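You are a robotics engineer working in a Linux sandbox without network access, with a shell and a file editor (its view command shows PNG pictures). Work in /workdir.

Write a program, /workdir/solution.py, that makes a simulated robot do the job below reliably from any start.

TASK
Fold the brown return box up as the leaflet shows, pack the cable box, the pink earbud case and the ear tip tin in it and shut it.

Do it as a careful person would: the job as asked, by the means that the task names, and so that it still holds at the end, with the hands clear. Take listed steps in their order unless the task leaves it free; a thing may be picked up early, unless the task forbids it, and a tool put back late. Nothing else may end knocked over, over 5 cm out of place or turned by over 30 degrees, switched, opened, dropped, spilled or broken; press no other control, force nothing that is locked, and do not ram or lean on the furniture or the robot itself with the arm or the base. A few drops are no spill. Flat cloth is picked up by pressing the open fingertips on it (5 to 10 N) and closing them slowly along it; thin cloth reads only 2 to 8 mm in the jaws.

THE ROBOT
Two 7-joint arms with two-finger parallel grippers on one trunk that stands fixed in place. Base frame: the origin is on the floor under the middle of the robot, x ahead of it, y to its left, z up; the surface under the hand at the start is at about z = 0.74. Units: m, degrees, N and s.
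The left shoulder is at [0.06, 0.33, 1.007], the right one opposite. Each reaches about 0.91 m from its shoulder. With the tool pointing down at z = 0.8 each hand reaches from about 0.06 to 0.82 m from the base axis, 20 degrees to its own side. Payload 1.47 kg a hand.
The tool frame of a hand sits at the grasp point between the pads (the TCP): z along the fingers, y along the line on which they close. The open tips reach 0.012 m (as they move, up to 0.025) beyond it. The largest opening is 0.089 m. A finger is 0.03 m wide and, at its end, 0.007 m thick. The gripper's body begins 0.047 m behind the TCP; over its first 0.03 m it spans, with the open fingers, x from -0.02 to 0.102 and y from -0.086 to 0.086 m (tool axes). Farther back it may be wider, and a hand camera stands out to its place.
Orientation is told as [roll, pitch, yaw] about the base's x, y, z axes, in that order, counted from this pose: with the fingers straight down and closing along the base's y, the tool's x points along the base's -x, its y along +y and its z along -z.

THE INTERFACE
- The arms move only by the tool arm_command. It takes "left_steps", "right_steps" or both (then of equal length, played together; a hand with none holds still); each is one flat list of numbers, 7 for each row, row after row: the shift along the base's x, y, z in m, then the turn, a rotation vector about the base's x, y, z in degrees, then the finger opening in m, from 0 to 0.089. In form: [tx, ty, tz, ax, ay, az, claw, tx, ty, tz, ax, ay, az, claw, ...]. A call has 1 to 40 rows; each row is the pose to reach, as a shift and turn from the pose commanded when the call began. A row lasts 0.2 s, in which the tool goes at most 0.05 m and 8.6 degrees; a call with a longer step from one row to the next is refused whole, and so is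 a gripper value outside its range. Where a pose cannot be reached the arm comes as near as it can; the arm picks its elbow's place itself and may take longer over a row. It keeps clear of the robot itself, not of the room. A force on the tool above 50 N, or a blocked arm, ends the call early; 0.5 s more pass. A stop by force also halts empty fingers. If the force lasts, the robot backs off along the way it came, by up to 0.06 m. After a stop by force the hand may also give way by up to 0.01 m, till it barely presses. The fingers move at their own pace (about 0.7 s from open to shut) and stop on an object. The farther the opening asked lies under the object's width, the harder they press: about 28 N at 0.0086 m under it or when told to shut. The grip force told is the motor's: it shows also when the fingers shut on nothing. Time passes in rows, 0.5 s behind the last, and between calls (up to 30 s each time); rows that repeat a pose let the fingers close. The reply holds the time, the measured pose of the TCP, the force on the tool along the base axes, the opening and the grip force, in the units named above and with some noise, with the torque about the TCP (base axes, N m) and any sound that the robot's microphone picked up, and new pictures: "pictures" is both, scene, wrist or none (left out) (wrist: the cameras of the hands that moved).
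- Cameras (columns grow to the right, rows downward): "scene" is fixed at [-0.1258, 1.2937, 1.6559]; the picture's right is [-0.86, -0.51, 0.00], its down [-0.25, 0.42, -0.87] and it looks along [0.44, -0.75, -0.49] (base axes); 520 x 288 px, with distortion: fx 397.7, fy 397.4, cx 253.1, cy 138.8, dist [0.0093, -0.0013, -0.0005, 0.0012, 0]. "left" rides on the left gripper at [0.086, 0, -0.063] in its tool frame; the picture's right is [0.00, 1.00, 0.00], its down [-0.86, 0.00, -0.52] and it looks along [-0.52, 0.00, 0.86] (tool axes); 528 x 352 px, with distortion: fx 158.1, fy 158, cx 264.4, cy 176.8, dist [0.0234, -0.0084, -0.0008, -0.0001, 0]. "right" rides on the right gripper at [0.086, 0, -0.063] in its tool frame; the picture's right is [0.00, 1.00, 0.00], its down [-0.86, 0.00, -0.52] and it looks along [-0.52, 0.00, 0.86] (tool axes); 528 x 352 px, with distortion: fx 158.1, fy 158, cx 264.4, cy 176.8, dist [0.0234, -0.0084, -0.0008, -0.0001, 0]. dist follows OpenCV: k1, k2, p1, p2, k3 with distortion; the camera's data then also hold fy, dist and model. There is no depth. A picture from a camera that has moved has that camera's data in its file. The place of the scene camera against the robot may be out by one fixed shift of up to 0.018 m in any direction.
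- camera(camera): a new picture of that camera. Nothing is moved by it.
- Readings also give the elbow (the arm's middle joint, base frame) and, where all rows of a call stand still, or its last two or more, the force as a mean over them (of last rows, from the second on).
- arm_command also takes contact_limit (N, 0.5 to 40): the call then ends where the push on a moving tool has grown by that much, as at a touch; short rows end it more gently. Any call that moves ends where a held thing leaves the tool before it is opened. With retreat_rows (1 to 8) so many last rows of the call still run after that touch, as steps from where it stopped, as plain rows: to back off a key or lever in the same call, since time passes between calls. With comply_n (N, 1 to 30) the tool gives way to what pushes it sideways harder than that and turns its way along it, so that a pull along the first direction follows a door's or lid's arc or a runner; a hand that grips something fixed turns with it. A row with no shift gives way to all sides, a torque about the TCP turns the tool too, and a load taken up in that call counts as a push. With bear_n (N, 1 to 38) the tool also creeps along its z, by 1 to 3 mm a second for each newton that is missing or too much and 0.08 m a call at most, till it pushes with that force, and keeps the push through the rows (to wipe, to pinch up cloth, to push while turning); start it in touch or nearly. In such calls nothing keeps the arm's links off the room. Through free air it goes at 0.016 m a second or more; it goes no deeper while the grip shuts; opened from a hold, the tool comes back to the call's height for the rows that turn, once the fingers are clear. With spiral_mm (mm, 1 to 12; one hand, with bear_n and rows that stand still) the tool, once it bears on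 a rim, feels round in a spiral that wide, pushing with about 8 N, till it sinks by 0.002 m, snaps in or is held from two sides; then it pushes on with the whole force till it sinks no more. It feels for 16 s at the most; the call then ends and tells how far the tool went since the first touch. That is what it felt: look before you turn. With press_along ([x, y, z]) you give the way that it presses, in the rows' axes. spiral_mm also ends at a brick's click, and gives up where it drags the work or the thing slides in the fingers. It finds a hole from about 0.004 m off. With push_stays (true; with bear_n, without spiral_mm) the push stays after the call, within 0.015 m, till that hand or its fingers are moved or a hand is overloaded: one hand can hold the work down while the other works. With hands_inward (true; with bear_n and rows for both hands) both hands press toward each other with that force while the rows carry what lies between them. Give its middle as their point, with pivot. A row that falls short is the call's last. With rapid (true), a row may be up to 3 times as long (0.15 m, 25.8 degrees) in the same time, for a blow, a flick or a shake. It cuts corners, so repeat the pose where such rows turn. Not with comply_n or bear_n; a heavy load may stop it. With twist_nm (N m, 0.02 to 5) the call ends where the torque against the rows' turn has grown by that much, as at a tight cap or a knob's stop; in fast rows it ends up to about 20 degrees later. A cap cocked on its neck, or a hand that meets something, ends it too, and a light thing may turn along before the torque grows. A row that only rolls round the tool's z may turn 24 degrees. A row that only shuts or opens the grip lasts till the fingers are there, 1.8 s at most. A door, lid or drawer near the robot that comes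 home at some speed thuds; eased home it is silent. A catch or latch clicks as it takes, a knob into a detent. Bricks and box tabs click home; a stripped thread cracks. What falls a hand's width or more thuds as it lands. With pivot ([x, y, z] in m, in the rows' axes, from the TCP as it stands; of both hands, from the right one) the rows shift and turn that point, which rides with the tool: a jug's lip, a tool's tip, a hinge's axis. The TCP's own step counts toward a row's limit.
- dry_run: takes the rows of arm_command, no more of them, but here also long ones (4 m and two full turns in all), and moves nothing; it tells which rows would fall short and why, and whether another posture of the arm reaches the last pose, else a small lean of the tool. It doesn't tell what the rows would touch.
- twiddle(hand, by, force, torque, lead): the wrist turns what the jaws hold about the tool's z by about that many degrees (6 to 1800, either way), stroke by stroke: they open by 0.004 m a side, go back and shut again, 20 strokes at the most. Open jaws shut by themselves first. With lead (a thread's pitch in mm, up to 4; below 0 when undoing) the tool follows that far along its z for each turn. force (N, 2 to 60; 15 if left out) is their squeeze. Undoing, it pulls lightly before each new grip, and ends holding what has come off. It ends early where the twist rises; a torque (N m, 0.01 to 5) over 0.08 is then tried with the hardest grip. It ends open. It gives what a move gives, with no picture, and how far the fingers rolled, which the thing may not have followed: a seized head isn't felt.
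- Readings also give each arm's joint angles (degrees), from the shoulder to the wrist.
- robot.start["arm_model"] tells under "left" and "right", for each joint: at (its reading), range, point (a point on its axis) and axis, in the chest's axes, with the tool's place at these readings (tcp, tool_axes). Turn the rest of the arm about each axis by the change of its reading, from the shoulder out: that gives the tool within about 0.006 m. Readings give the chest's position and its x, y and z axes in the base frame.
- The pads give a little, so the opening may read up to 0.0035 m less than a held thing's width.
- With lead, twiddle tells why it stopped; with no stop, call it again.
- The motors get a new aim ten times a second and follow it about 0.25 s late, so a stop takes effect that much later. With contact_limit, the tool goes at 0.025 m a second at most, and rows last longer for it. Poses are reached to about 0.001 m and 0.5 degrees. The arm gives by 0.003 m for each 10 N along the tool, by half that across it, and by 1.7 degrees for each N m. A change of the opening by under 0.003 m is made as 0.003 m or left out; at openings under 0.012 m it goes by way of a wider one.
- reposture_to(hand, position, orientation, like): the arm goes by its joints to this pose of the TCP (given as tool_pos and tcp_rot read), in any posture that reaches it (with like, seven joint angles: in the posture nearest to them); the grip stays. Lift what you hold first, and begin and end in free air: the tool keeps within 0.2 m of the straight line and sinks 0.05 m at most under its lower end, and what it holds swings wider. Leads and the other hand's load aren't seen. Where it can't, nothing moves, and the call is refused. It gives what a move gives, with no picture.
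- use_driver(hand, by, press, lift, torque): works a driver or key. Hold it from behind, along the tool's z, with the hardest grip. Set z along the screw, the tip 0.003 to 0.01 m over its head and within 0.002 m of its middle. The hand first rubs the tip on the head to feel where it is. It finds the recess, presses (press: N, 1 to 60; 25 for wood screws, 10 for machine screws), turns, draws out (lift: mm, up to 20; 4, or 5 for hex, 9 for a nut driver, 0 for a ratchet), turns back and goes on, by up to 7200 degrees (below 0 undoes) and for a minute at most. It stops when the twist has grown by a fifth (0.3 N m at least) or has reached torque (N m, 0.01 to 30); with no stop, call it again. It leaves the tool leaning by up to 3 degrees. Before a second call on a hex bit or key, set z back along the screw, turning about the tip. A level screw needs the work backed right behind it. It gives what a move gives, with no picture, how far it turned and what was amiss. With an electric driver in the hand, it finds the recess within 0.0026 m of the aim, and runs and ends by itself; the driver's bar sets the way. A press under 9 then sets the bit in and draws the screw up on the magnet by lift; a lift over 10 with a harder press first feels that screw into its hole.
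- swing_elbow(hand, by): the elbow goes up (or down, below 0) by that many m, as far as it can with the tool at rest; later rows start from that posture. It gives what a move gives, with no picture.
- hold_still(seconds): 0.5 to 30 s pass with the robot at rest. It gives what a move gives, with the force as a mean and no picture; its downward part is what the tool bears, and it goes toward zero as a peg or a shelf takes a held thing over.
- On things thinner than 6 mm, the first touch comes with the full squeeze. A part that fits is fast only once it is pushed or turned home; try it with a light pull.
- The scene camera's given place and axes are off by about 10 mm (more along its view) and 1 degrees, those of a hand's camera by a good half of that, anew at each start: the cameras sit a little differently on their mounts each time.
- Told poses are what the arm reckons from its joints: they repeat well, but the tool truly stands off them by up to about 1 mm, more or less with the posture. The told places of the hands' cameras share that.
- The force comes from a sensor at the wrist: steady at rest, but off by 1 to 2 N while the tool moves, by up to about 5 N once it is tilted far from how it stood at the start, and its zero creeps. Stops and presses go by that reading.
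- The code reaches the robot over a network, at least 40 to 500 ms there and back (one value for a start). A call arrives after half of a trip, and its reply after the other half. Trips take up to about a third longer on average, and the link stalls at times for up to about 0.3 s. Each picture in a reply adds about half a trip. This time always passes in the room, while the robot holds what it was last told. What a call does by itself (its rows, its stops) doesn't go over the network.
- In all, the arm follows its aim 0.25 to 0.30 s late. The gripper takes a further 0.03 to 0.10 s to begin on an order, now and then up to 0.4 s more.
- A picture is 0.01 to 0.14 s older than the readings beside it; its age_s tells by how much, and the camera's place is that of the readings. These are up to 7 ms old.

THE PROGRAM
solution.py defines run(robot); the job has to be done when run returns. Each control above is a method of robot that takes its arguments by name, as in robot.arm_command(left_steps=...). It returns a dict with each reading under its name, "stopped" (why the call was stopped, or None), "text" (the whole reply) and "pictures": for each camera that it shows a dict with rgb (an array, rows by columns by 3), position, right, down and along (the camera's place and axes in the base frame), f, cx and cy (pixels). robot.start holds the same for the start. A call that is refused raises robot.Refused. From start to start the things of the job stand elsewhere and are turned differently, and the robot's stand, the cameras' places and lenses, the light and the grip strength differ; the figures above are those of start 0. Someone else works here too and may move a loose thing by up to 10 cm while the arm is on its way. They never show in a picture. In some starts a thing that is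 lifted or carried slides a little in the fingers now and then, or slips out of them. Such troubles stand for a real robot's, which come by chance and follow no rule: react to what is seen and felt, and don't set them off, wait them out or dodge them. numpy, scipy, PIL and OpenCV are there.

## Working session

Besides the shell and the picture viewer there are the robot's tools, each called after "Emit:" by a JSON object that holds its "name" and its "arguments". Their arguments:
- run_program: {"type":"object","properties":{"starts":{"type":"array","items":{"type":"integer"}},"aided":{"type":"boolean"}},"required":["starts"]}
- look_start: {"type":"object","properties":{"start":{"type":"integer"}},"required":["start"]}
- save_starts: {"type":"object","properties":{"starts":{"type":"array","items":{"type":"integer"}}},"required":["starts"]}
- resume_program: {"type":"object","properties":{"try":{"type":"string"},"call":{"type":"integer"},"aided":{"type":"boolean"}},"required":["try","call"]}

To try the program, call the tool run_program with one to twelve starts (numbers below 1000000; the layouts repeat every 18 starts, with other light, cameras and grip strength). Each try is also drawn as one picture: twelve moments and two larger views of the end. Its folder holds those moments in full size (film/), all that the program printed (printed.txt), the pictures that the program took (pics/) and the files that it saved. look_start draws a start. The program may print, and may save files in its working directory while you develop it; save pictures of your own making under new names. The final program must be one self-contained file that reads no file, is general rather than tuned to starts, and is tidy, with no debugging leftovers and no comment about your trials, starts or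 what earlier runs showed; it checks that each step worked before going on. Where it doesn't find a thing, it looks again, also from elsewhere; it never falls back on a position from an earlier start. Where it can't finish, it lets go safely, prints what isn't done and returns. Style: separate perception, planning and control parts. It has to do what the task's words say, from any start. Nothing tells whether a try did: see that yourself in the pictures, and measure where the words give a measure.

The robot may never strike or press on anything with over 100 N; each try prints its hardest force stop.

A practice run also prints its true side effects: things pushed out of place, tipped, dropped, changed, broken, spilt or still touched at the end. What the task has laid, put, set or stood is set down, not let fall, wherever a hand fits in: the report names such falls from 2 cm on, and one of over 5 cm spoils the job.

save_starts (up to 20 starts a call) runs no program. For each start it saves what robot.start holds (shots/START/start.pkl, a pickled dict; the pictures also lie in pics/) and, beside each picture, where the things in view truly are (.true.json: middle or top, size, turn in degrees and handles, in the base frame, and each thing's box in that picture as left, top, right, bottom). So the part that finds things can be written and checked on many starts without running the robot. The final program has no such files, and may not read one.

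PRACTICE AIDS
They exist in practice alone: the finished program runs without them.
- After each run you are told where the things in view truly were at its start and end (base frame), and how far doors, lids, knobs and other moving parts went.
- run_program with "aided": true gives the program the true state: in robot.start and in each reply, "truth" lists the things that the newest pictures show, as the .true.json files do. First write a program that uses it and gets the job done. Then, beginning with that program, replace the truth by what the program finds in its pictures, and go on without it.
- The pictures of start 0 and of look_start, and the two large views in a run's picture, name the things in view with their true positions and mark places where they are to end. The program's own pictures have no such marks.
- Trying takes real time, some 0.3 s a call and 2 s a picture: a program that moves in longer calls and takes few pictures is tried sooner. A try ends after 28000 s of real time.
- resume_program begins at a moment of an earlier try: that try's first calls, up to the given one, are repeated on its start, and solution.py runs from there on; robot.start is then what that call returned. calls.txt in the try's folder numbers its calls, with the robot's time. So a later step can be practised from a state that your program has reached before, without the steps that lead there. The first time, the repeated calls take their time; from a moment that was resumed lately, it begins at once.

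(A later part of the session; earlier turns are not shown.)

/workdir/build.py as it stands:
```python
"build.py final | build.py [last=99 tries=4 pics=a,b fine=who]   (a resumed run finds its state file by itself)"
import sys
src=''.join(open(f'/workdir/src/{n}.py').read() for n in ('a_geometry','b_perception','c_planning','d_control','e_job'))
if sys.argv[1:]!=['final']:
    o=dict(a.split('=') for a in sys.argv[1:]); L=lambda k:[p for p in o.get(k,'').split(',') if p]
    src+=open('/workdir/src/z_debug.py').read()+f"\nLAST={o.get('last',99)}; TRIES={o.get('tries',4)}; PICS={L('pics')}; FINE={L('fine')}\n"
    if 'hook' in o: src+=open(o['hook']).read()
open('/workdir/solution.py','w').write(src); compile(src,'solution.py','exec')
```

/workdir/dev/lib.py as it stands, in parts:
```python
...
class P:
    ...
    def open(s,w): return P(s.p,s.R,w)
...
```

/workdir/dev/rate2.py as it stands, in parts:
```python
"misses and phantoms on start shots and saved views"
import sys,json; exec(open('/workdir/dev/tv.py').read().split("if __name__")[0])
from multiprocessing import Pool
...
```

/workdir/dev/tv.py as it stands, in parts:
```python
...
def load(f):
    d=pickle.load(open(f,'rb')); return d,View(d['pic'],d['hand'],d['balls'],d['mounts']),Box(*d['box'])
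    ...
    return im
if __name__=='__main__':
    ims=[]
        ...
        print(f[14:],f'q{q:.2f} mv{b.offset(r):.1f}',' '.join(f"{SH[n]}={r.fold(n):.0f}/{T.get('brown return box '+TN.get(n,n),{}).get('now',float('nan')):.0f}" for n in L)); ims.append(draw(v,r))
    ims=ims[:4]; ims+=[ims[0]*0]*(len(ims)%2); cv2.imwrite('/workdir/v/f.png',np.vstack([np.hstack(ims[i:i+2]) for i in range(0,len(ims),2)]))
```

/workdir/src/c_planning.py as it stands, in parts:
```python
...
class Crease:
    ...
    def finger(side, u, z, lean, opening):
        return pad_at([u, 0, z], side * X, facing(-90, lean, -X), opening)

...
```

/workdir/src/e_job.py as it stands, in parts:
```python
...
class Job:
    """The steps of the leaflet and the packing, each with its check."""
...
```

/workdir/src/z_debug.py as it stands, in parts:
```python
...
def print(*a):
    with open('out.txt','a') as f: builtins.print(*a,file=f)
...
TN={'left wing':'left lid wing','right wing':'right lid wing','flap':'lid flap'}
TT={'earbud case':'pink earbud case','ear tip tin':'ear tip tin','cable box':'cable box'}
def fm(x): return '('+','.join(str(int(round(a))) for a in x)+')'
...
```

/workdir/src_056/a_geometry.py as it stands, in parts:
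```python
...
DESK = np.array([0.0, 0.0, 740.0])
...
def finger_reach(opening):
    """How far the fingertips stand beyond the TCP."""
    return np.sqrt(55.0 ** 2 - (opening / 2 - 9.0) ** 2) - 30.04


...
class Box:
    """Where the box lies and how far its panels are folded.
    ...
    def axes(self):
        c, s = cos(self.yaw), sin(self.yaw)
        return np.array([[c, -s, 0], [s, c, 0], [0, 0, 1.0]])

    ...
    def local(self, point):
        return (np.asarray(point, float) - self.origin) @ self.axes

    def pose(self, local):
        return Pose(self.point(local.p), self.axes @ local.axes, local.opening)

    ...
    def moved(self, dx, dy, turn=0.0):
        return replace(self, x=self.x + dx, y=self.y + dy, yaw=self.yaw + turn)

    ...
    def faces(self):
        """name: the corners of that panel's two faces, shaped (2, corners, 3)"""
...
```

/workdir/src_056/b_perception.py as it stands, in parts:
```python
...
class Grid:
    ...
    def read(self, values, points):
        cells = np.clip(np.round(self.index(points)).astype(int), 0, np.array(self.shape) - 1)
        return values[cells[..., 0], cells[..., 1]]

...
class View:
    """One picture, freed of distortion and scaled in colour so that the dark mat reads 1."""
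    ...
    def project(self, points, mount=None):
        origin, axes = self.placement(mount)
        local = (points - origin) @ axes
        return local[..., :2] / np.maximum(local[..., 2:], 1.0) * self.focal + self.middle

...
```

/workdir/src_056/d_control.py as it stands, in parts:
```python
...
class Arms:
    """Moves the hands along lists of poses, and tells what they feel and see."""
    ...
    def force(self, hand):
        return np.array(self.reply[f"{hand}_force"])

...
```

```bash
cd /workdir && cat > dev/crop.py <<'E'
"crop.py name half scale files... : crops round a thing's true place"
import sys; A=sys.argv[1:]; exec(open('/workdir/dev/tv.py').read().split("if __name__")[0])
TT={'e':'pink earbud case','t':'ear tip tin','c':'cable box'}; H=int(A[1]); S=float(A[2]); ims=[]
for f in A[3:]:
    d=pickle.load(open(f,'rb')); v=View(d['pic'],d['hand'],d['balls'],d['mounts']); T=d['truth'][TT[A[0]]]
    x,y=v.project(np.array(T['centre'])*1000-DESK).astype(int); im=np.clip(v.image*70,0,255).astype(np.uint8)[...,::-1].copy(); im[~v.clear,2]//=2
    x,y=np.clip(x,0,527),np.clip(y,0,351); im=cv2.resize(cv2.copyMakeBorder(im,H,H,H,H,0)[y:y+2*H,x:x+2*H],None,fx=S,fy=S,interpolation=cv2.INTER_CUBIC); cv2.putText(im,f.split('start')[1].replace('/view','')[:-4],(2,12),0,.45,(0,255,0),1); ims.append(im)
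n=max(1,int(1250//ims[0].shape[1])); n=min(n,len(ims))
while len(ims)%n: ims.append(ims[0]*0)
cv2.imwrite('/workdir/v/f.png',np.vstack([np.hstack(ims[k:k+n]) for k in range(0,len(ims),n)]))
E
grep -a -E 'sight_closely cable box None' runs/057_start37/out.txt runs/057_start47/out.txt | awk '{print $1,$2}' | cut -c10- | head -40 | tr '\n' ' '; A=$(ls runs/057_start38/view_0{13,27,30,44,46,49}*); B=$(for s in 37 47; do grep -a -E 'sight_closely cable box None' runs/057_start$s/out.txt | head -3 | awk -v s=$s '{printf "runs/057_start%s/view_%03d_*.pkl\n",s,substr($1,2)}'; done); python3 dev/crop.py c 60 2.5 $A $B
```

```text
start37/out.txt: #363 start37/out.txt: #365 start37/out.txt: #368 start37/out.txt: #396 start37/out.txt: #398 start37/out.txt: #401 start37/out.txt: #429 start37/out.txt: #431 start37/out.txt: #434 start37/out.txt: #462 start37/out.txt: #464 start37/out.txt: #467 start37/out.txt: #495 start37/out.txt: #497 start47/out.txt: #286 start47/out.txt: #288 start47/out.txt: #291 start47/out.txt: #319 start47/out.txt: #321 start47/out.txt: #324 start47/out.txt: #352 start47/out.txt: #354 start47/out.txt: #357 start47/out.txt: #385 start47/out.txt: #387 start47/out.txt: #390 start47/out.txt: #421 start47/out.txt: #423 start47/out.txt: #426 
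```

View /workdir/v/f.png

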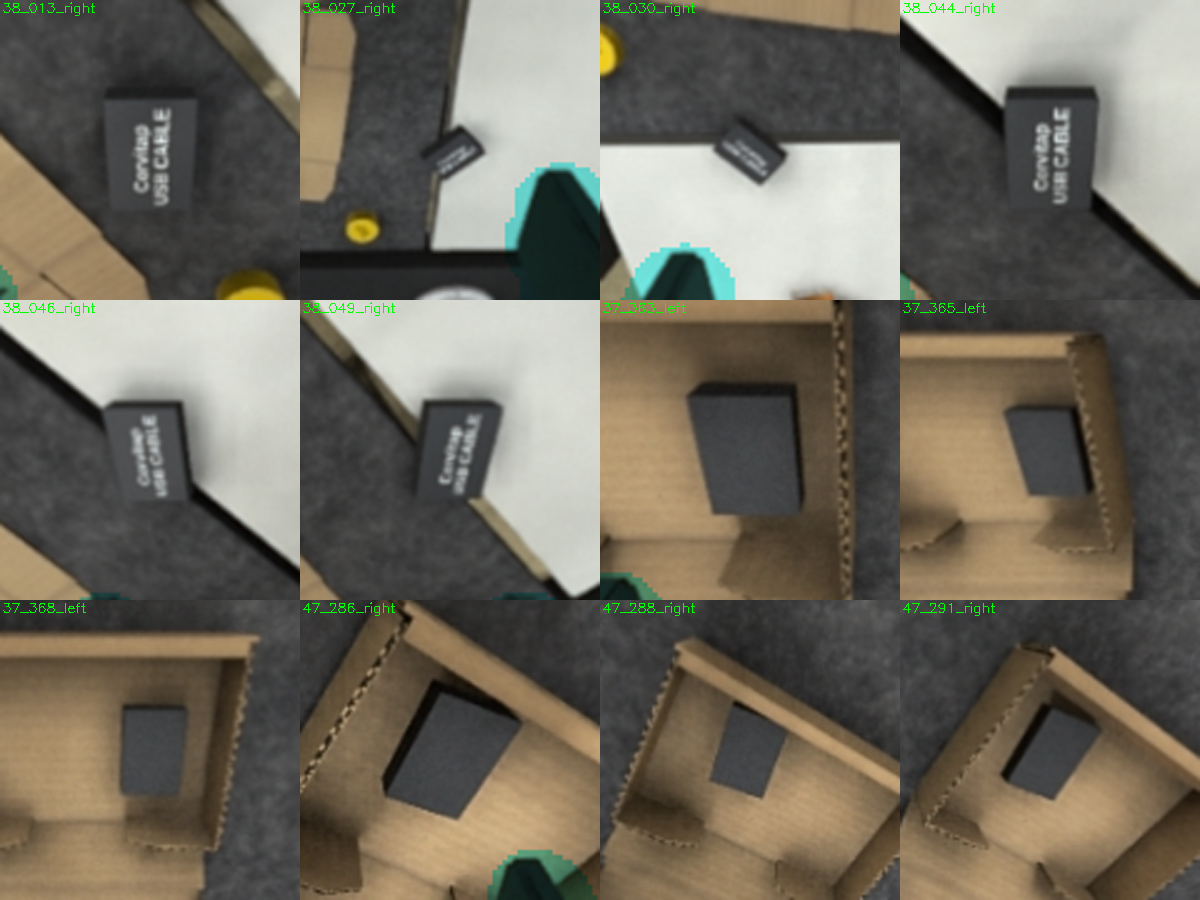

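```bash
cd /workdir && sed -n 15,22p runs/057_start37/out.txt | cut -c1-150; echo; sed -n '/^\[14\]/,$p' runs/057_start46/out.txt | grep -a -v -E 'see [LR] q.*\)  \| $' | cut -c1-170 | head -90; echo; sed -n '/^\[16\]/,$p' runs/057_start51/out.txt | cut -c1-150 | head -34
```

```text
  #36 see R q0.97 mv0.6 err(-2,1,0)  | 
  #36 note_things cable box (736,-190,57) err(-1,-3,6)
  #41 sight_closely cable box (738,-189,52) err(1,-2,1)
  #44 pick:510 R w39.2  
  #46 put:518 R w39.2  
  #48 set_down 0.3
  #55 see R q0.99 mv1.8 err(-1,0,0) rs=1 | 
  #58 press L e(-3,1,-4) F(-4,0,33)  

[14] pack the earbud case call 318 t=720 cpu=42 (502,24,-91) (13,-10,-4) (44,-8,4)
  #321 see L q0.71 mv1.7 err(-1,-1,1) bw=33 | 
  #324 sight_closely earbud case (428,247,29) err(0,-1,0)
  #327 pick:510 L w43.9  
  #328 drop:740 L w43.9  
  #329 drop:742 L w43.9  
FAULT drop at (-28,-23,90)
pack the earbud case: stopped: the held thing left the tool
  #343 see L q0.72 mv5.0 err(0,-2,1) bw=33 | 
  #346 sight_closely earbud case (471,50,139) err(-2,2,-1)
  #347 pick:507 L e(-1,2,3) F(-2,3,5) w69.1  
  #348 pick:508 L e(-2,3,22) F(-1,-2,4) w68.8  touch
pack the earbud case: a finger met the earbud case
  #356 see L q0.86 mv17.8 err(-1,1,0)  | WT=88 IW=92
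  #356 note_things earbud case (459,38,-37) err(-3,4,3)
  #361 see L q0.67 mv3.4 err(0,-1,0) bw=33 | 
  #361 note_things cable box (547,4,89) err(-2,-2,0)
  #364 sight_closely earbud case (460,35,-40) err(-2,1,0)
  #365 pick:507 L e(0,3,3) F(-2,2,5) w68.4  
  #366 pick:508 L e(-1,4,25) F(-1,-1,4) w68.0  touch
pack the earbud case: a finger met the earbud case
  #369 travel L w86.4  
  #370 travel L w86.4  
  #372 sweep_views:126 L w86.4  
  #374 see L q0.86 mv16.1 err(-1,1,-1)  | WT=89 IW=90
  #374 note_things earbud case (449,25,-36) err(-4,4,4)
  #375 travel L w86.4  
  #378 travel L w86.4  
  #379 see L q0.73 mv5.7 err(0,-1,0) bw=33 | 
  #379 note_things cable box (539,-7,89) err(-1,0,0)
  #381 travel L w86.4  
  #382 sight_closely earbud case (451,22,-40) err(-2,1,0)
  #383 pick:507 L e(2,0,0)  
  #384 pick:508 L e(0,0,4)  touch
pack the earbud case: a finger met the earbud case
  #392 see L q0.87 mv19.8 err(-1,0,0)  | BW=37
  #392 note_things earbud case (449,38,-38) err(-3,4,5)
  #397 see L q0.72 mv4.6 err(0,-2,0) bw=32 | 
  #400 sight_closely earbud case (450,36,-42) err(-2,2,1)
  #401 pick:507 L e(1,-1,2)  
  #402 pick:508 L e(1,0,3) F(0,-1,4)  
  #403 pick:510 L w43.9  
  #405 put:518 L w43.9  
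  #407 set_down -1.2
  #413 sight_closely earbud case (417,235,-44) err(0,1,-1)
  #416 pick:510 L w43.9  
  #417 put:518 L w43.9  
  #419 set_down 0.1
  #425 see L q0.71 mv15.8 err(0,-1,0) bw=32 | WT=91 IW=88
  #425 note_things cable box (538,12,83) err(-1,-1,0)
[15] pack the ear tip tin call 425 t=926 cpu=62 (481,21,-97) (17,22,-7) (26,-18,-6)
  #428 see R q0.72 mv0.9 err(0,-1,0) bw=33 | 
  #431 sight_closely ear tip tin (692,-240,19) err(-1,-1,0)
  #434 pick:510 R w38.5  
  #435 put:518 R w38.5  
  #437 set_down 0.5
  #443 see R q0.76 mv0.3 err(0,-1,0) bw=33 | 
[16] shut the lid call 443 t=965 cpu=65 (481,22,-97) (-1,3,1) (45,-7,2)
  #446 see L q0.73 mv1.6 err(0,0,0) bw=33 | 
  #450 shut_lid:580 L e(-1,3,6) F(-2,-1,13)  
  #451 shut_lid:583 L e(-1,3,6) F(-2,-1,13)  
  #456 shut_lid:588 R e(2,0,6) F(6,-2,10) w85.0  
  #457 shut_lid:589 R e(1,1,6) F(5,-1,9)  
  #458 shut_lid:590 R e(1,2,5) F(5,1,9) w79.6  
  #462 see L q0.49 mv13.2 err(0,5,0)  | BW=48 LID=43 FL=66
  stray 0.263
shut the lid: the lid has not stayed shut
  #469 see L q0.56 mv7.9 err(18,1,-1)  | LID=41 FL=60
  #474 see L q0.67 mv1.6 err(0,0,0) bw=46 lid=44 | 
  #474 note_things cable box (539,24,82) err(-1,-1,0)
  #478 shut_lid:580 L e(-1,3,6) F(-2,-2,14)  
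  #479 shut_lid:583 L e(-2,3,6) F(-2,-1,14) R J(140,-31,-112,136,2,15,26)  
  #480 shut_lid:584 R J(140,-31,-112,136,2,15,26)  
  #481 shut_lid:585 R J(152,-34,-121,134,0,10,28)  
  #482 shut_lid:586 R J(152,-34,-121,134,0,10,28)  
  #483 shut_lid:587 R J(152,-34,-121,134,0,10,28)  
  #484 shut_lid:588 R e(2,0,5) F(8,-3,13) w85.7 J(153,-35,-122,133,0,10,28)  
  #485 shut_lid:589 R e(1,1,5) F(7,-2,12) w85.3 J(153,-35,-122,133,0,10,28)  
  #486 shut_lid:590 R e(1,2,4) F(5,2,8) w78.8 J(173,-27,-138,125,-9,23,44)  
  #487 shut_lid:593 R J(151,-18,-116,126,-4,35,42)  
  #488 travel R J(137,25,-130,138,22,60,-7)  
  #489 shut_lid:596 R J(137,29,-135,128,21,74,-8)  
  #491 unwind right (137,29,-135,128,21,74,-8) -> (11,-19,0,129,0,70,11) 4s
  #493 see L q0.42 mv9.6 err(0,4,0)  | LB=90 WT=95 IW=84 LID=44 FL=64
  stray 0.267
shut the lid: the lid has not stayed shut
  #500 see L q0.56 mv7.0 err(13,1,-1)  | LID=42 FL=60
  #500 note_things earbud case (477,21,85) err(-2,-1,-2)
  #500 note_things ear tip tin (426,42,4) err(-5,-2,0)
  #505 see L q0.52 mv2.3 err(0,-2,0) bw=-1 lid=94 | 

[16] shut the lid call 344 t=910 cpu=48 (514,29,-91) (3,-2,0) (42,-6,3)
  #347 see L q0.69 mv3.0 err(1,-1,-1) bw=36 | 
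  #351 shut_lid:580 L e(0,2,8) F(-1,-1,12)  
  #352 shut_lid:583 L e(0,2,8) F(-1,0,12)  
  #357 shut_lid:588 R F(2,0,4)  
FAULT abort
shut the lid: injected stop
  #366 see L q0.34 mv2.4 err(0,0,0)  | LB=90 RB=90 IW=94 BW=87 LID=91 FL=88
  #366 see R q0.45 mv19.9 err(-18,0,0)  | 
  #369 see L q0.72 mv4.2 err(0,-5,0)  | 
  #369 see R q0.85 mv26.2 err(-24,-1,0)  | 
  #374 see L q0.26 mv10.2 err(-34,-1,1) bw=70 lid=48 | 
shut the lid: the box does not look as it should
  #381 see L q0.37 mv24.6 err(0,0,0)  | 
  #381 see R q0.46 mv6.2 err(-18,0,0)  | 
  #384 see L q0.72 mv25.4 err(0,7,0)  | 
  #384 see R q0.83 mv0.6 err(-24,-1,0)  | 
  #389 see L q0.32 mv8.1 err(-16,-1,0) bw=71 lid=55 | 
shut the lid: the box does not look as it should
  #396 see L q0.34 mv24.1 err(0,0,0)  | 
  #396 see R q0.47 mv6.3 err(-18,0,0)  | 
  #399 see L q0.74 mv25.5 err(0,7,0)  | 
  #399 see R q0.83 mv1.2 err(-24,-1,0)  | 
  #404 see L q0.31 mv18.3 err(-42,0,1) bw=88 lid=92 | 
shut the lid: the box does not look as it should
  #411 see L q0.34 mv24.3 err(0,0,0)  | 
  #411 see R q0.47 mv6.4 err(-18,0,0)  | 
  #414 see L q0.72 mv25.0 err(0,7,0)  | 
  #414 see R q0.81 mv0.6 err(-24,-1,0)  | 
  #419 see L q0.34 mv18.8 err(-43,-1,0) bw=88 lid=91 | 
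shut the lid: the box does not look as it should
  #426 see L q0.37 mv24.4 err(0,-5,0)  | 
  #426 see R q0.49 mv6.0 err(-18,0,0)  | 
  #427 sweep_views:126 L J(-71,31,107,112,-30,79,-45)  
```

```bash
cd /workdir && python3 build.py tries=1 pics=shut && echo ok
```

```text
ok
```

Emit:
{"name": "resume_program", "arguments": {"try": "057_start46", "call": 443, "aided": true}}

```text
start 46: the program ran to its end; ended at 1030 s after 27 calls; force stops 0; side effects: none; picture: runs/058_start46/film.png
truly, at the start (base frame, m): brown return box middle [0.487, 0.007, 0.741], turned -72.0 degrees; cable box middle [0.381, -0.27, 0.749], turned 175.0 degrees; brown return box inside top [0.489, 0.007, 0.743], turned -72.0 degrees; pink earbud case middle [0.428, 0.248, 0.751], turned -151.0 degrees; ear tip tin middle [0.67, -0.169, 0.748], turned -50.0 degrees; brown return box right front ear middle [0.44, -0.131, 0.741], turned to -0.0 degrees (shut 90.0, open 0.0); brown return box left front ear middle [0.368, 0.091, 0.741], turned to -0.0 degrees (shut 90.0, open 0.0); brown return box right side middle [0.523, -0.104, 0.741], turned to 0.0 degrees (shut 90.0, open 0.0); brown return box left side middle [0.451, 0.118, 0.741], turned to 0.0 degrees (shut 90.0, open 0.0); brown return box inner wall middle [0.351, -0.037, 0.741], turned to -0.0 degrees (shut 90.0, open 0.0); brown return box wall top middle [0.378, -0.029, 0.741], turned to -0.0 degrees (shut 90.0, open 0.0); brown return box front wall middle [0.405, -0.02, 0.741], turned to -0.0 degrees (shut 90.0, open 0.0); brown return box left back ear middle [0.533, 0.144, 0.741], turned to 0.0 degrees (shut 90.0, open 0.0); brown return box right back ear middle [0.605, -0.077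, 0.741], turned to 0.0 degrees (shut 90.0, open 0.0); brown return box back wall middle [0.57, 0.034, 0.741], turned to -0.0 degrees (shut 90.0, open 0.0); brown return box left lid wing middle [0.618, 0.16, 0.741], turned to 0.0 degrees (shut 90.0, open 0.0)
truly, at the end (base frame, m): brown return box inside top [0.483, 0.021, 0.743], turned 173.0 degrees; green lead middle [0.419, 0.384, 0.742]; green narrow plug middle [0.529, 0.358, 0.744], turned -90.0 degrees; green wide plug middle [0.53, 0.41, 0.744], turned -90.0 degrees; blue lead middle [0.42, 0.502, 0.742]; blue narrow plug middle [0.529, 0.476, 0.744], turned -90.0 degrees; brown return box wall top middle [0.49, 0.081, 0.792], turned to 90.2 degrees (shut 90.0, open 0.0); brown return box back wall middle [0.476, -0.04, 0.767], turned to 87.4 degrees (shut 90.0, open 0.0); brown return box front wall middle [0.49, 0.084, 0.767], turned to 89.4 degrees (shut 90.0, open 0.0); brown return box inner wall middle [0.489, 0.077, 0.767], turned to 89.0 degrees (shut 90.0, open 0.0); blue wide plug middle [0.53, 0.528, 0.744], turned -90.0 degrees; repaired phone middle [0.701, 0.352, 0.783], turned -90.0 degrees; brown return box lid middle [0.482, 0.015, 0.792], turned to 91.9 degrees (shut 90.0, open 0.0); brown return box right side middle [0.393, 0.033, 0.767], turned to 91.3 degrees (shut 90.0, open 0.0); repaired phone middle [0.701, 0.436, 0.783], turned -90.0 degrees; brown return box left lid wing middle [0.568, 0.009, 0.774], turned to 94.0 degrees (shut 90.0, open 0.0)
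truly, parts that move: brown return box right front ear turns from 90 (shut) to 0 (open) degrees: -0 at the start, -71.2 to 159.3 on the way, 89.6 at the end; brown return box left front ear turns from 90 (shut) to 0 (open) degrees: -0 at the start, -72.1 to 158.6 on the way, 89.6 at the end; brown return box right side turns from 90 (shut) to 0 (open) degrees: 0 at the start, 0 to 158.6 on the way, 91.3 at the end; brown return box left side turns from 90 (shut) to 0 (open) degrees: 0 at the start, 0 to 158.9 on the way, 91.3 at the end; brown return box inner wall turns from 90 (shut) to 0 (open) degrees: -0 at the start, -0 to 108 on the way, 89 at the end; brown return box wall top turns from 90 (shut) to 0 (open) degrees: -0 at the start, -0 to 98.7 on the way, 90.2 at the end; brown return box front wall turns from 90 (shut) to 0 (open) degrees: -0 at the start, -0.1 to 90.5 on the way, 89.4 at the end; brown return box left back ear turns from 90 (shut) to 0 (open) degrees: 0 at the start, -72.1 to 160.2 on the way, 89.5 at the end
```

```bash
cd /workdir && cut -c1-170 runs/058_start46/out.txt; grep -a -h -E 'shut_lid:.* R e' runs/056_*/out.txt | awk '{print $2,$4,$5}' | sort | tr '\n' ';' | cut -c1-1500; cat dev/show.py | head -20; ls runs/058_start46/pics | tr '\n' ' '
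```

```text
resumed 057_start46/state_16.pkl 0
[16] shut the lid call 443 t=0 cpu=0 (481,22,-97) (-1,3,1) (45,-7,2)
  #446 see L q0.75 mv1.7 err(0,-1,0) bw=34 | LS=91 RS=91 LF=90 RF=90 LB=91 RB=91 FW=89 WT=91 IW=88 BW=37 LW=94 RW=95 FL=59
  #450 shut_lid:580 L e(-1,4,6) F(-2,-1,12)  
  #451 shut_lid:583 L e(-1,4,6) F(-2,-1,12) BW=90 LID=34 
  #453 shut_lid:585 LID=65 
  #455 shut_lid:587 BW=85 LID=71 FL=100 
  #456 shut_lid:588 LID=77 FL=94 stopped in row 4 (right hand): the held thing left the tool; the commanded pose is now the measured one 
  #457 shut_lid:588 LB=90 
  #459 shut_lid:590 BW=87 LID=92 FL=88 
  #465 see L q0.86 mv5.8 err(0,4,0)  | 
  stray 0.000
DONE t=1030

shut_lid:575 F(-4,1,1) R;shut_lid:575 e(0,0,2) F(2,-1,4);shut_lid:575 e(1,0,2) F(2,-1,5);shut_lid:575 e(1,1,2) F(3,0,5);shut_lid:575 e(1,2,4) F(4,-2,6);shut_lid:576 e(0,2,3) F(3,-1,5);shut_lid:576 e(1,1,2) F(3,1,5);
import sys,glob,cv2,numpy as np
# show.py run pattern... : mosaic of the run's pictures
d=sorted(glob.glob('/workdir/runs/'+sys.argv[1]+'*'))[-1]; cols=int(sys.argv[2]); sc=float(sys.argv[3]); fs=[]
for p in sys.argv[4:]:
    p,_,sl=p.partition(':'); f=sorted(glob.glob(d+'/'+p)); fs+=eval('f['+sl+']') if sl else f
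ims=[]
for f in fs:
    im=cv2.imread(f); im=cv2.resize(im,(int(528*sc),int(352*sc)),interpolation=cv2.INTER_CUBIC); cv2.putText(im,f.split('/')[-1][:-4],(3,13),0,.45,(0,0,255),1); ims.append(im)
ims+=[ims[0]*0]*(-len(ims)%cols)
cv2.imwrite('/workdir/v/f.png',np.vstack([np.hstack(ims[i:i+cols]) for i in range(0,len(ims),cols)]))
498_right.json 498_right.png 501_left.json 501_left.png 505_left.json 505_left.png 505_right.json 505_right.png 506_left.json 506_left.png 506_right.json 506_right.png 507_left.json 507_left.png 507_right.json 507_right.png 508_left.json 508_left.png 508_right.json 508_right.png 509_left.json 509_left.png 509_right.json 509_right.png 510_left.json 510_left.png 510_right.json 510_right.png 511_left.json 511_left.png 511_right.json 511_right.png 512_left.json 512_left.png 512_right.json 512_right.png 513_left.json 513_left.png 513_right.json 513_right.png 514_left.json 514_left.png 514_right.json 514_right.png 515_left.json 515_left.png 515_right.json 515_right.png 516_right.json 516_right.png 521_left.json 521_left.png 522_right.json 522_right.png 523_left.json 523_left.png 527_scene.json 527_scene.png 
```

```bash
cd /workdir && cat > dev/hook_tip.py <<'E'

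def HOOK(job,spy,J,robot):
    send0=Arms._send; gb0=Job.go_both; S={'n':0}
    def show(s,tag):
        T=spy.truth; A={k:T['brown return box '+TN.get(k,k)]['now'] for k in ('back wall','lid','flap','front wall','wall top','inner wall')}
        w=T['brown return box wall top']; B=Box(0,0,job.box.yaw,A); c=B.faces()['wall top'].mean((0,1)); o=np.array(w['centre'])*1000-DESK-c; B=B.moved(o[0],o[1])
        F=B.faces(); tip=B.local(F['flap'][0,1]); iw=B.local(F['inner wall'][0,0]); L=s.pose('left'); l=B.local(L.p+L.axes@[-15,0,finger_reach(0)])
        print(tag,f"BW{A['back wall']:.0f} gape{180-A['back wall']-A['lid']:.1f} FL{A['flap']:.0f} tip({tip[0]:.1f},{tip[2]:.1f}) wall({iw[0]:.1f},{iw[2]:.1f}) finger({l[0]:.1f},{l[2]:.1f}) du{job.box.local(B.origin)[0]:.1f} FL{fm(s.force('left')@B.axes)} FR{fm(s.force('right')@B.axes)} w{s.pose('right').opening:.1f}")
    def send(s,rows,o):
        if S['n'] in WATCH and len(rows[0])==2:
            k0=max(len(rows)-4,0) if S['n']==WATCH[0] else 0
            if k0: send0(s,rows[:k0],o)
            for k in range(k0,len(rows),STEP):
                send0(s,rows[k:k+STEP],o); show(s,f"{S['n']}.{k}")
            return None
        return send0(s,rows,o)
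    def gb(s,*a,**k): S['n']+=1; return gb0(s,*a,**k)
    Arms._send=send; Job.go_both=gb
WATCH=[7,8]; STEP=1
E
python3 build.py tries=1 pics=shut hook=dev/hook_tip.py
```

```text
(no output)
```

Emit:
{"name": "resume_program", "arguments": {"try": "057_start46", "call": 443, "aided": true}}

```text
start 46: the program ran to its end; ended at 1034 s after 34 calls; force stops 0; side effects: none; picture: runs/059_start46/film.png
truly, at the start (base frame, m): brown return box middle [0.487, 0.007, 0.741], turned -72.0 degrees; cable box middle [0.381, -0.27, 0.749], turned 175.0 degrees; brown return box inside top [0.489, 0.007, 0.743], turned -72.0 degrees; pink earbud case middle [0.428, 0.248, 0.751], turned -151.0 degrees; ear tip tin middle [0.67, -0.169, 0.748], turned -50.0 degrees; brown return box right front ear middle [0.44, -0.131, 0.741], turned to -0.0 degrees (shut 90.0, open 0.0); brown return box left front ear middle [0.368, 0.091, 0.741], turned to -0.0 degrees (shut 90.0, open 0.0); brown return box right side middle [0.523, -0.104, 0.741], turned to 0.0 degrees (shut 90.0, open 0.0); brown return box left side middle [0.451, 0.118, 0.741], turned to 0.0 degrees (shut 90.0, open 0.0); brown return box inner wall middle [0.351, -0.037, 0.741], turned to -0.0 degrees (shut 90.0, open 0.0); brown return box wall top middle [0.378, -0.029, 0.741], turned to -0.0 degrees (shut 90.0, open 0.0); brown return box front wall middle [0.405, -0.02, 0.741], turned to -0.0 degrees (shut 90.0, open 0.0); brown return box left back ear middle [0.533, 0.144, 0.741], turned to 0.0 degrees (shut 90.0, open 0.0); brown return box right back ear middle [0.605, -0.077, 0.741], turned to 0.0 degrees (shut 90.0, open 0.0); brown return box back wall middle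 [0.57, 0.034, 0.741], turned to -0.0 degrees (shut 90.0, open 0.0); brown return box left lid wing middle [0.618, 0.16, 0.741], turned to 0.0 degrees (shut 90.0, open 0.0)
truly, at the end (base frame, m): brown return box inside top [0.482, 0.022, 0.743], turned 173.0 degrees; green lead middle [0.419, 0.384, 0.742]; green narrow plug middle [0.529, 0.358, 0.744], turned -90.0 degrees; green wide plug middle [0.53, 0.41, 0.744], turned -90.0 degrees; blue lead middle [0.42, 0.502, 0.742]; blue narrow plug middle [0.529, 0.476, 0.744], turned -90.0 degrees; brown return box wall top middle [0.489, 0.082, 0.792], turned to 90.2 degrees (shut 90.0, open 0.0); brown return box back wall middle [0.475, -0.039, 0.767], turned to 87.4 degrees (shut 90.0, open 0.0); brown return box front wall middle [0.49, 0.085, 0.767], turned to 89.4 degrees (shut 90.0, open 0.0); brown return box inner wall middle [0.489, 0.078, 0.767], turned to 89.0 degrees (shut 90.0, open 0.0); blue wide plug middle [0.53, 0.528, 0.744], turned -90.0 degrees; repaired phone middle [0.701, 0.352, 0.783], turned -90.0 degrees; brown return box lid middle [0.482, 0.016, 0.792], turned to 91.7 degrees (shut 90.0, open 0.0); brown return box right side middle [0.392, 0.034, 0.767], turned to 91.3 degrees (shut 90.0, open 0.0); repaired phone middle [0.701, 0.436, 0.783], turned -90.0 degrees; brown return box left lid wing middle [0.567, 0.009, 0.774], turned to 94.0 degrees (shut 90.0, open 0.0)
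truly, parts that move: brown return box right front ear turns from 90 (shut) to 0 (open) degrees: -0 at the start, -0 to -0 on the way, -0 at the end; brown return box left front ear turns from 90 (shut) to 0 (open) degrees: -0 at the start, -0 to 90 on the way, 89.6 at the end; brown return box right side turns from 90 (shut) to 0 (open) degrees: 0 at the start, 0 to 91.4 on the way, 91.3 at the end; brown return box left side turns from 90 (shut) to 0 (open) degrees: 0 at the start, 0 to 91.4 on the way, 91.3 at the end; brown return box inner wall turns from 90 (shut) to 0 (open) degrees: -0 at the start, -0 to 89 on the way, 89 at the end; brown return box wall top turns from 90 (shut) to 0 (open) degrees: -0 at the start, -0 to 90.7 on the way, 90.2 at the end; brown return box front wall turns from 90 (shut) to 0 (open) degrees: -0 at the start, -0 to 90.5 on the way, 89.4 at the end; brown return box left back ear turns from 90 (shut) to 0 (open) degrees: 0 at the start, 0 to 90.9 on the way, 89.5 at the end
```

```bash
cd /workdir && cut -c1-170 runs/059_start46/out.txt | grep -a -v '^  #'
```

```text
resumed 057_start46/state_16.pkl 0
[16] shut the lid call 443 t=0 cpu=0 (481,22,-97) (-1,3,1) (45,-7,2)
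7.14 BW85 gape22.8 FL89 tip(-57.3,56.3) wall(-53.6,51.6) finger(-52.4,67.5) du0.2 FL(-2,0,1) FR(1,1,0) w85.7
7.15 BW85 gape22.3 FL90 tip(-56.3,54.7) wall(-53.6,51.6) finger(-51.9,66.4) du2.2 FL(-3,0,1) FR(1,1,0) w85.7
7.16 BW85 gape22.5 FL96 tip(-52.2,53.6) wall(-53.6,51.6) finger(-48.4,65.8) du2.2 FL(-3,0,0) FR(2,1,1) w86.0
7.17 BW85 gape22.5 FL96 tip(-52.2,53.6) wall(-53.6,51.6) finger(-49.3,65.7) du3.2 FL(-3,1,1) FR(2,1,1) w86.0
8.0 BW85 gape20.7 FL94 tip(-53.5,50.2) wall(-53.6,51.6) finger(-49.8,65.4) du3.2 FL(-3,0,0) FR(2,1,2) w86.0
8.1 BW86 gape19.4 FL94 tip(-54.1,47.7) wall(-53.6,51.6) finger(-49.9,64.9) du3.2 FL(-2,1,0) FR(2,1,2) w86.0
8.2 BW86 gape17.5 FL94 tip(-54.0,43.7) wall(-53.6,51.6) finger(-49.4,64.2) du1.2 FL(-1,0,1) FR(4,1,4) w83.5
8.3 BW86 gape17.4 FL94 tip(-54.0,43.5) wall(-53.6,51.6) finger(-49.5,64.3) du1.2 FL(-1,0,1) FR(4,1,4) w83.5
  stray 0.000
DONE t=1034
```

```bash
cd /workdir && wc -l src/*.py && cat build.py && ls runs | tail -20
```

```text
  267 src/a_geometry.py
  415 src/b_perception.py
  477 src/c_planning.py
  150 src/d_control.py
  616 src/e_job.py
  117 src/z_debug.py
 2042 total
"build.py final | build.py [last=99 tries=4 pics=a,b fine=who]   (a resumed run finds its state file by itself)"
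import sys
src=''.join(open(f'/workdir/src/{n}.py').read() for n in ('a_geometry','b_perception','c_planning','d_control','e_job'))
if sys.argv[1:]!=['final']:
    o=dict(a.split('=') for a in sys.argv[1:]); L=lambda k:[p for p in o.get(k,'').split(',') if p]
    src+=open('/workdir/src/z_debug.py').read()+f"\nLAST={o.get('last',99)}; TRIES={o.get('tries',4)}; PICS={L('pics')}; FINE={L('fine')}\n"
    if 'hook' in o: src+=open(o['hook']).read()
open('/workdir/solution.py','w').write(src); compile(src,'solution.py','exec')
056_start27
056_start28
056_start31
056_start33
056_start34
056_start35
057_start36
057_start37
057_start38
057_start39
057_start40
057_start42
057_start43
057_start46
057_start47
057_start48
057_start50
057_start51
058_start46
059_start46
```

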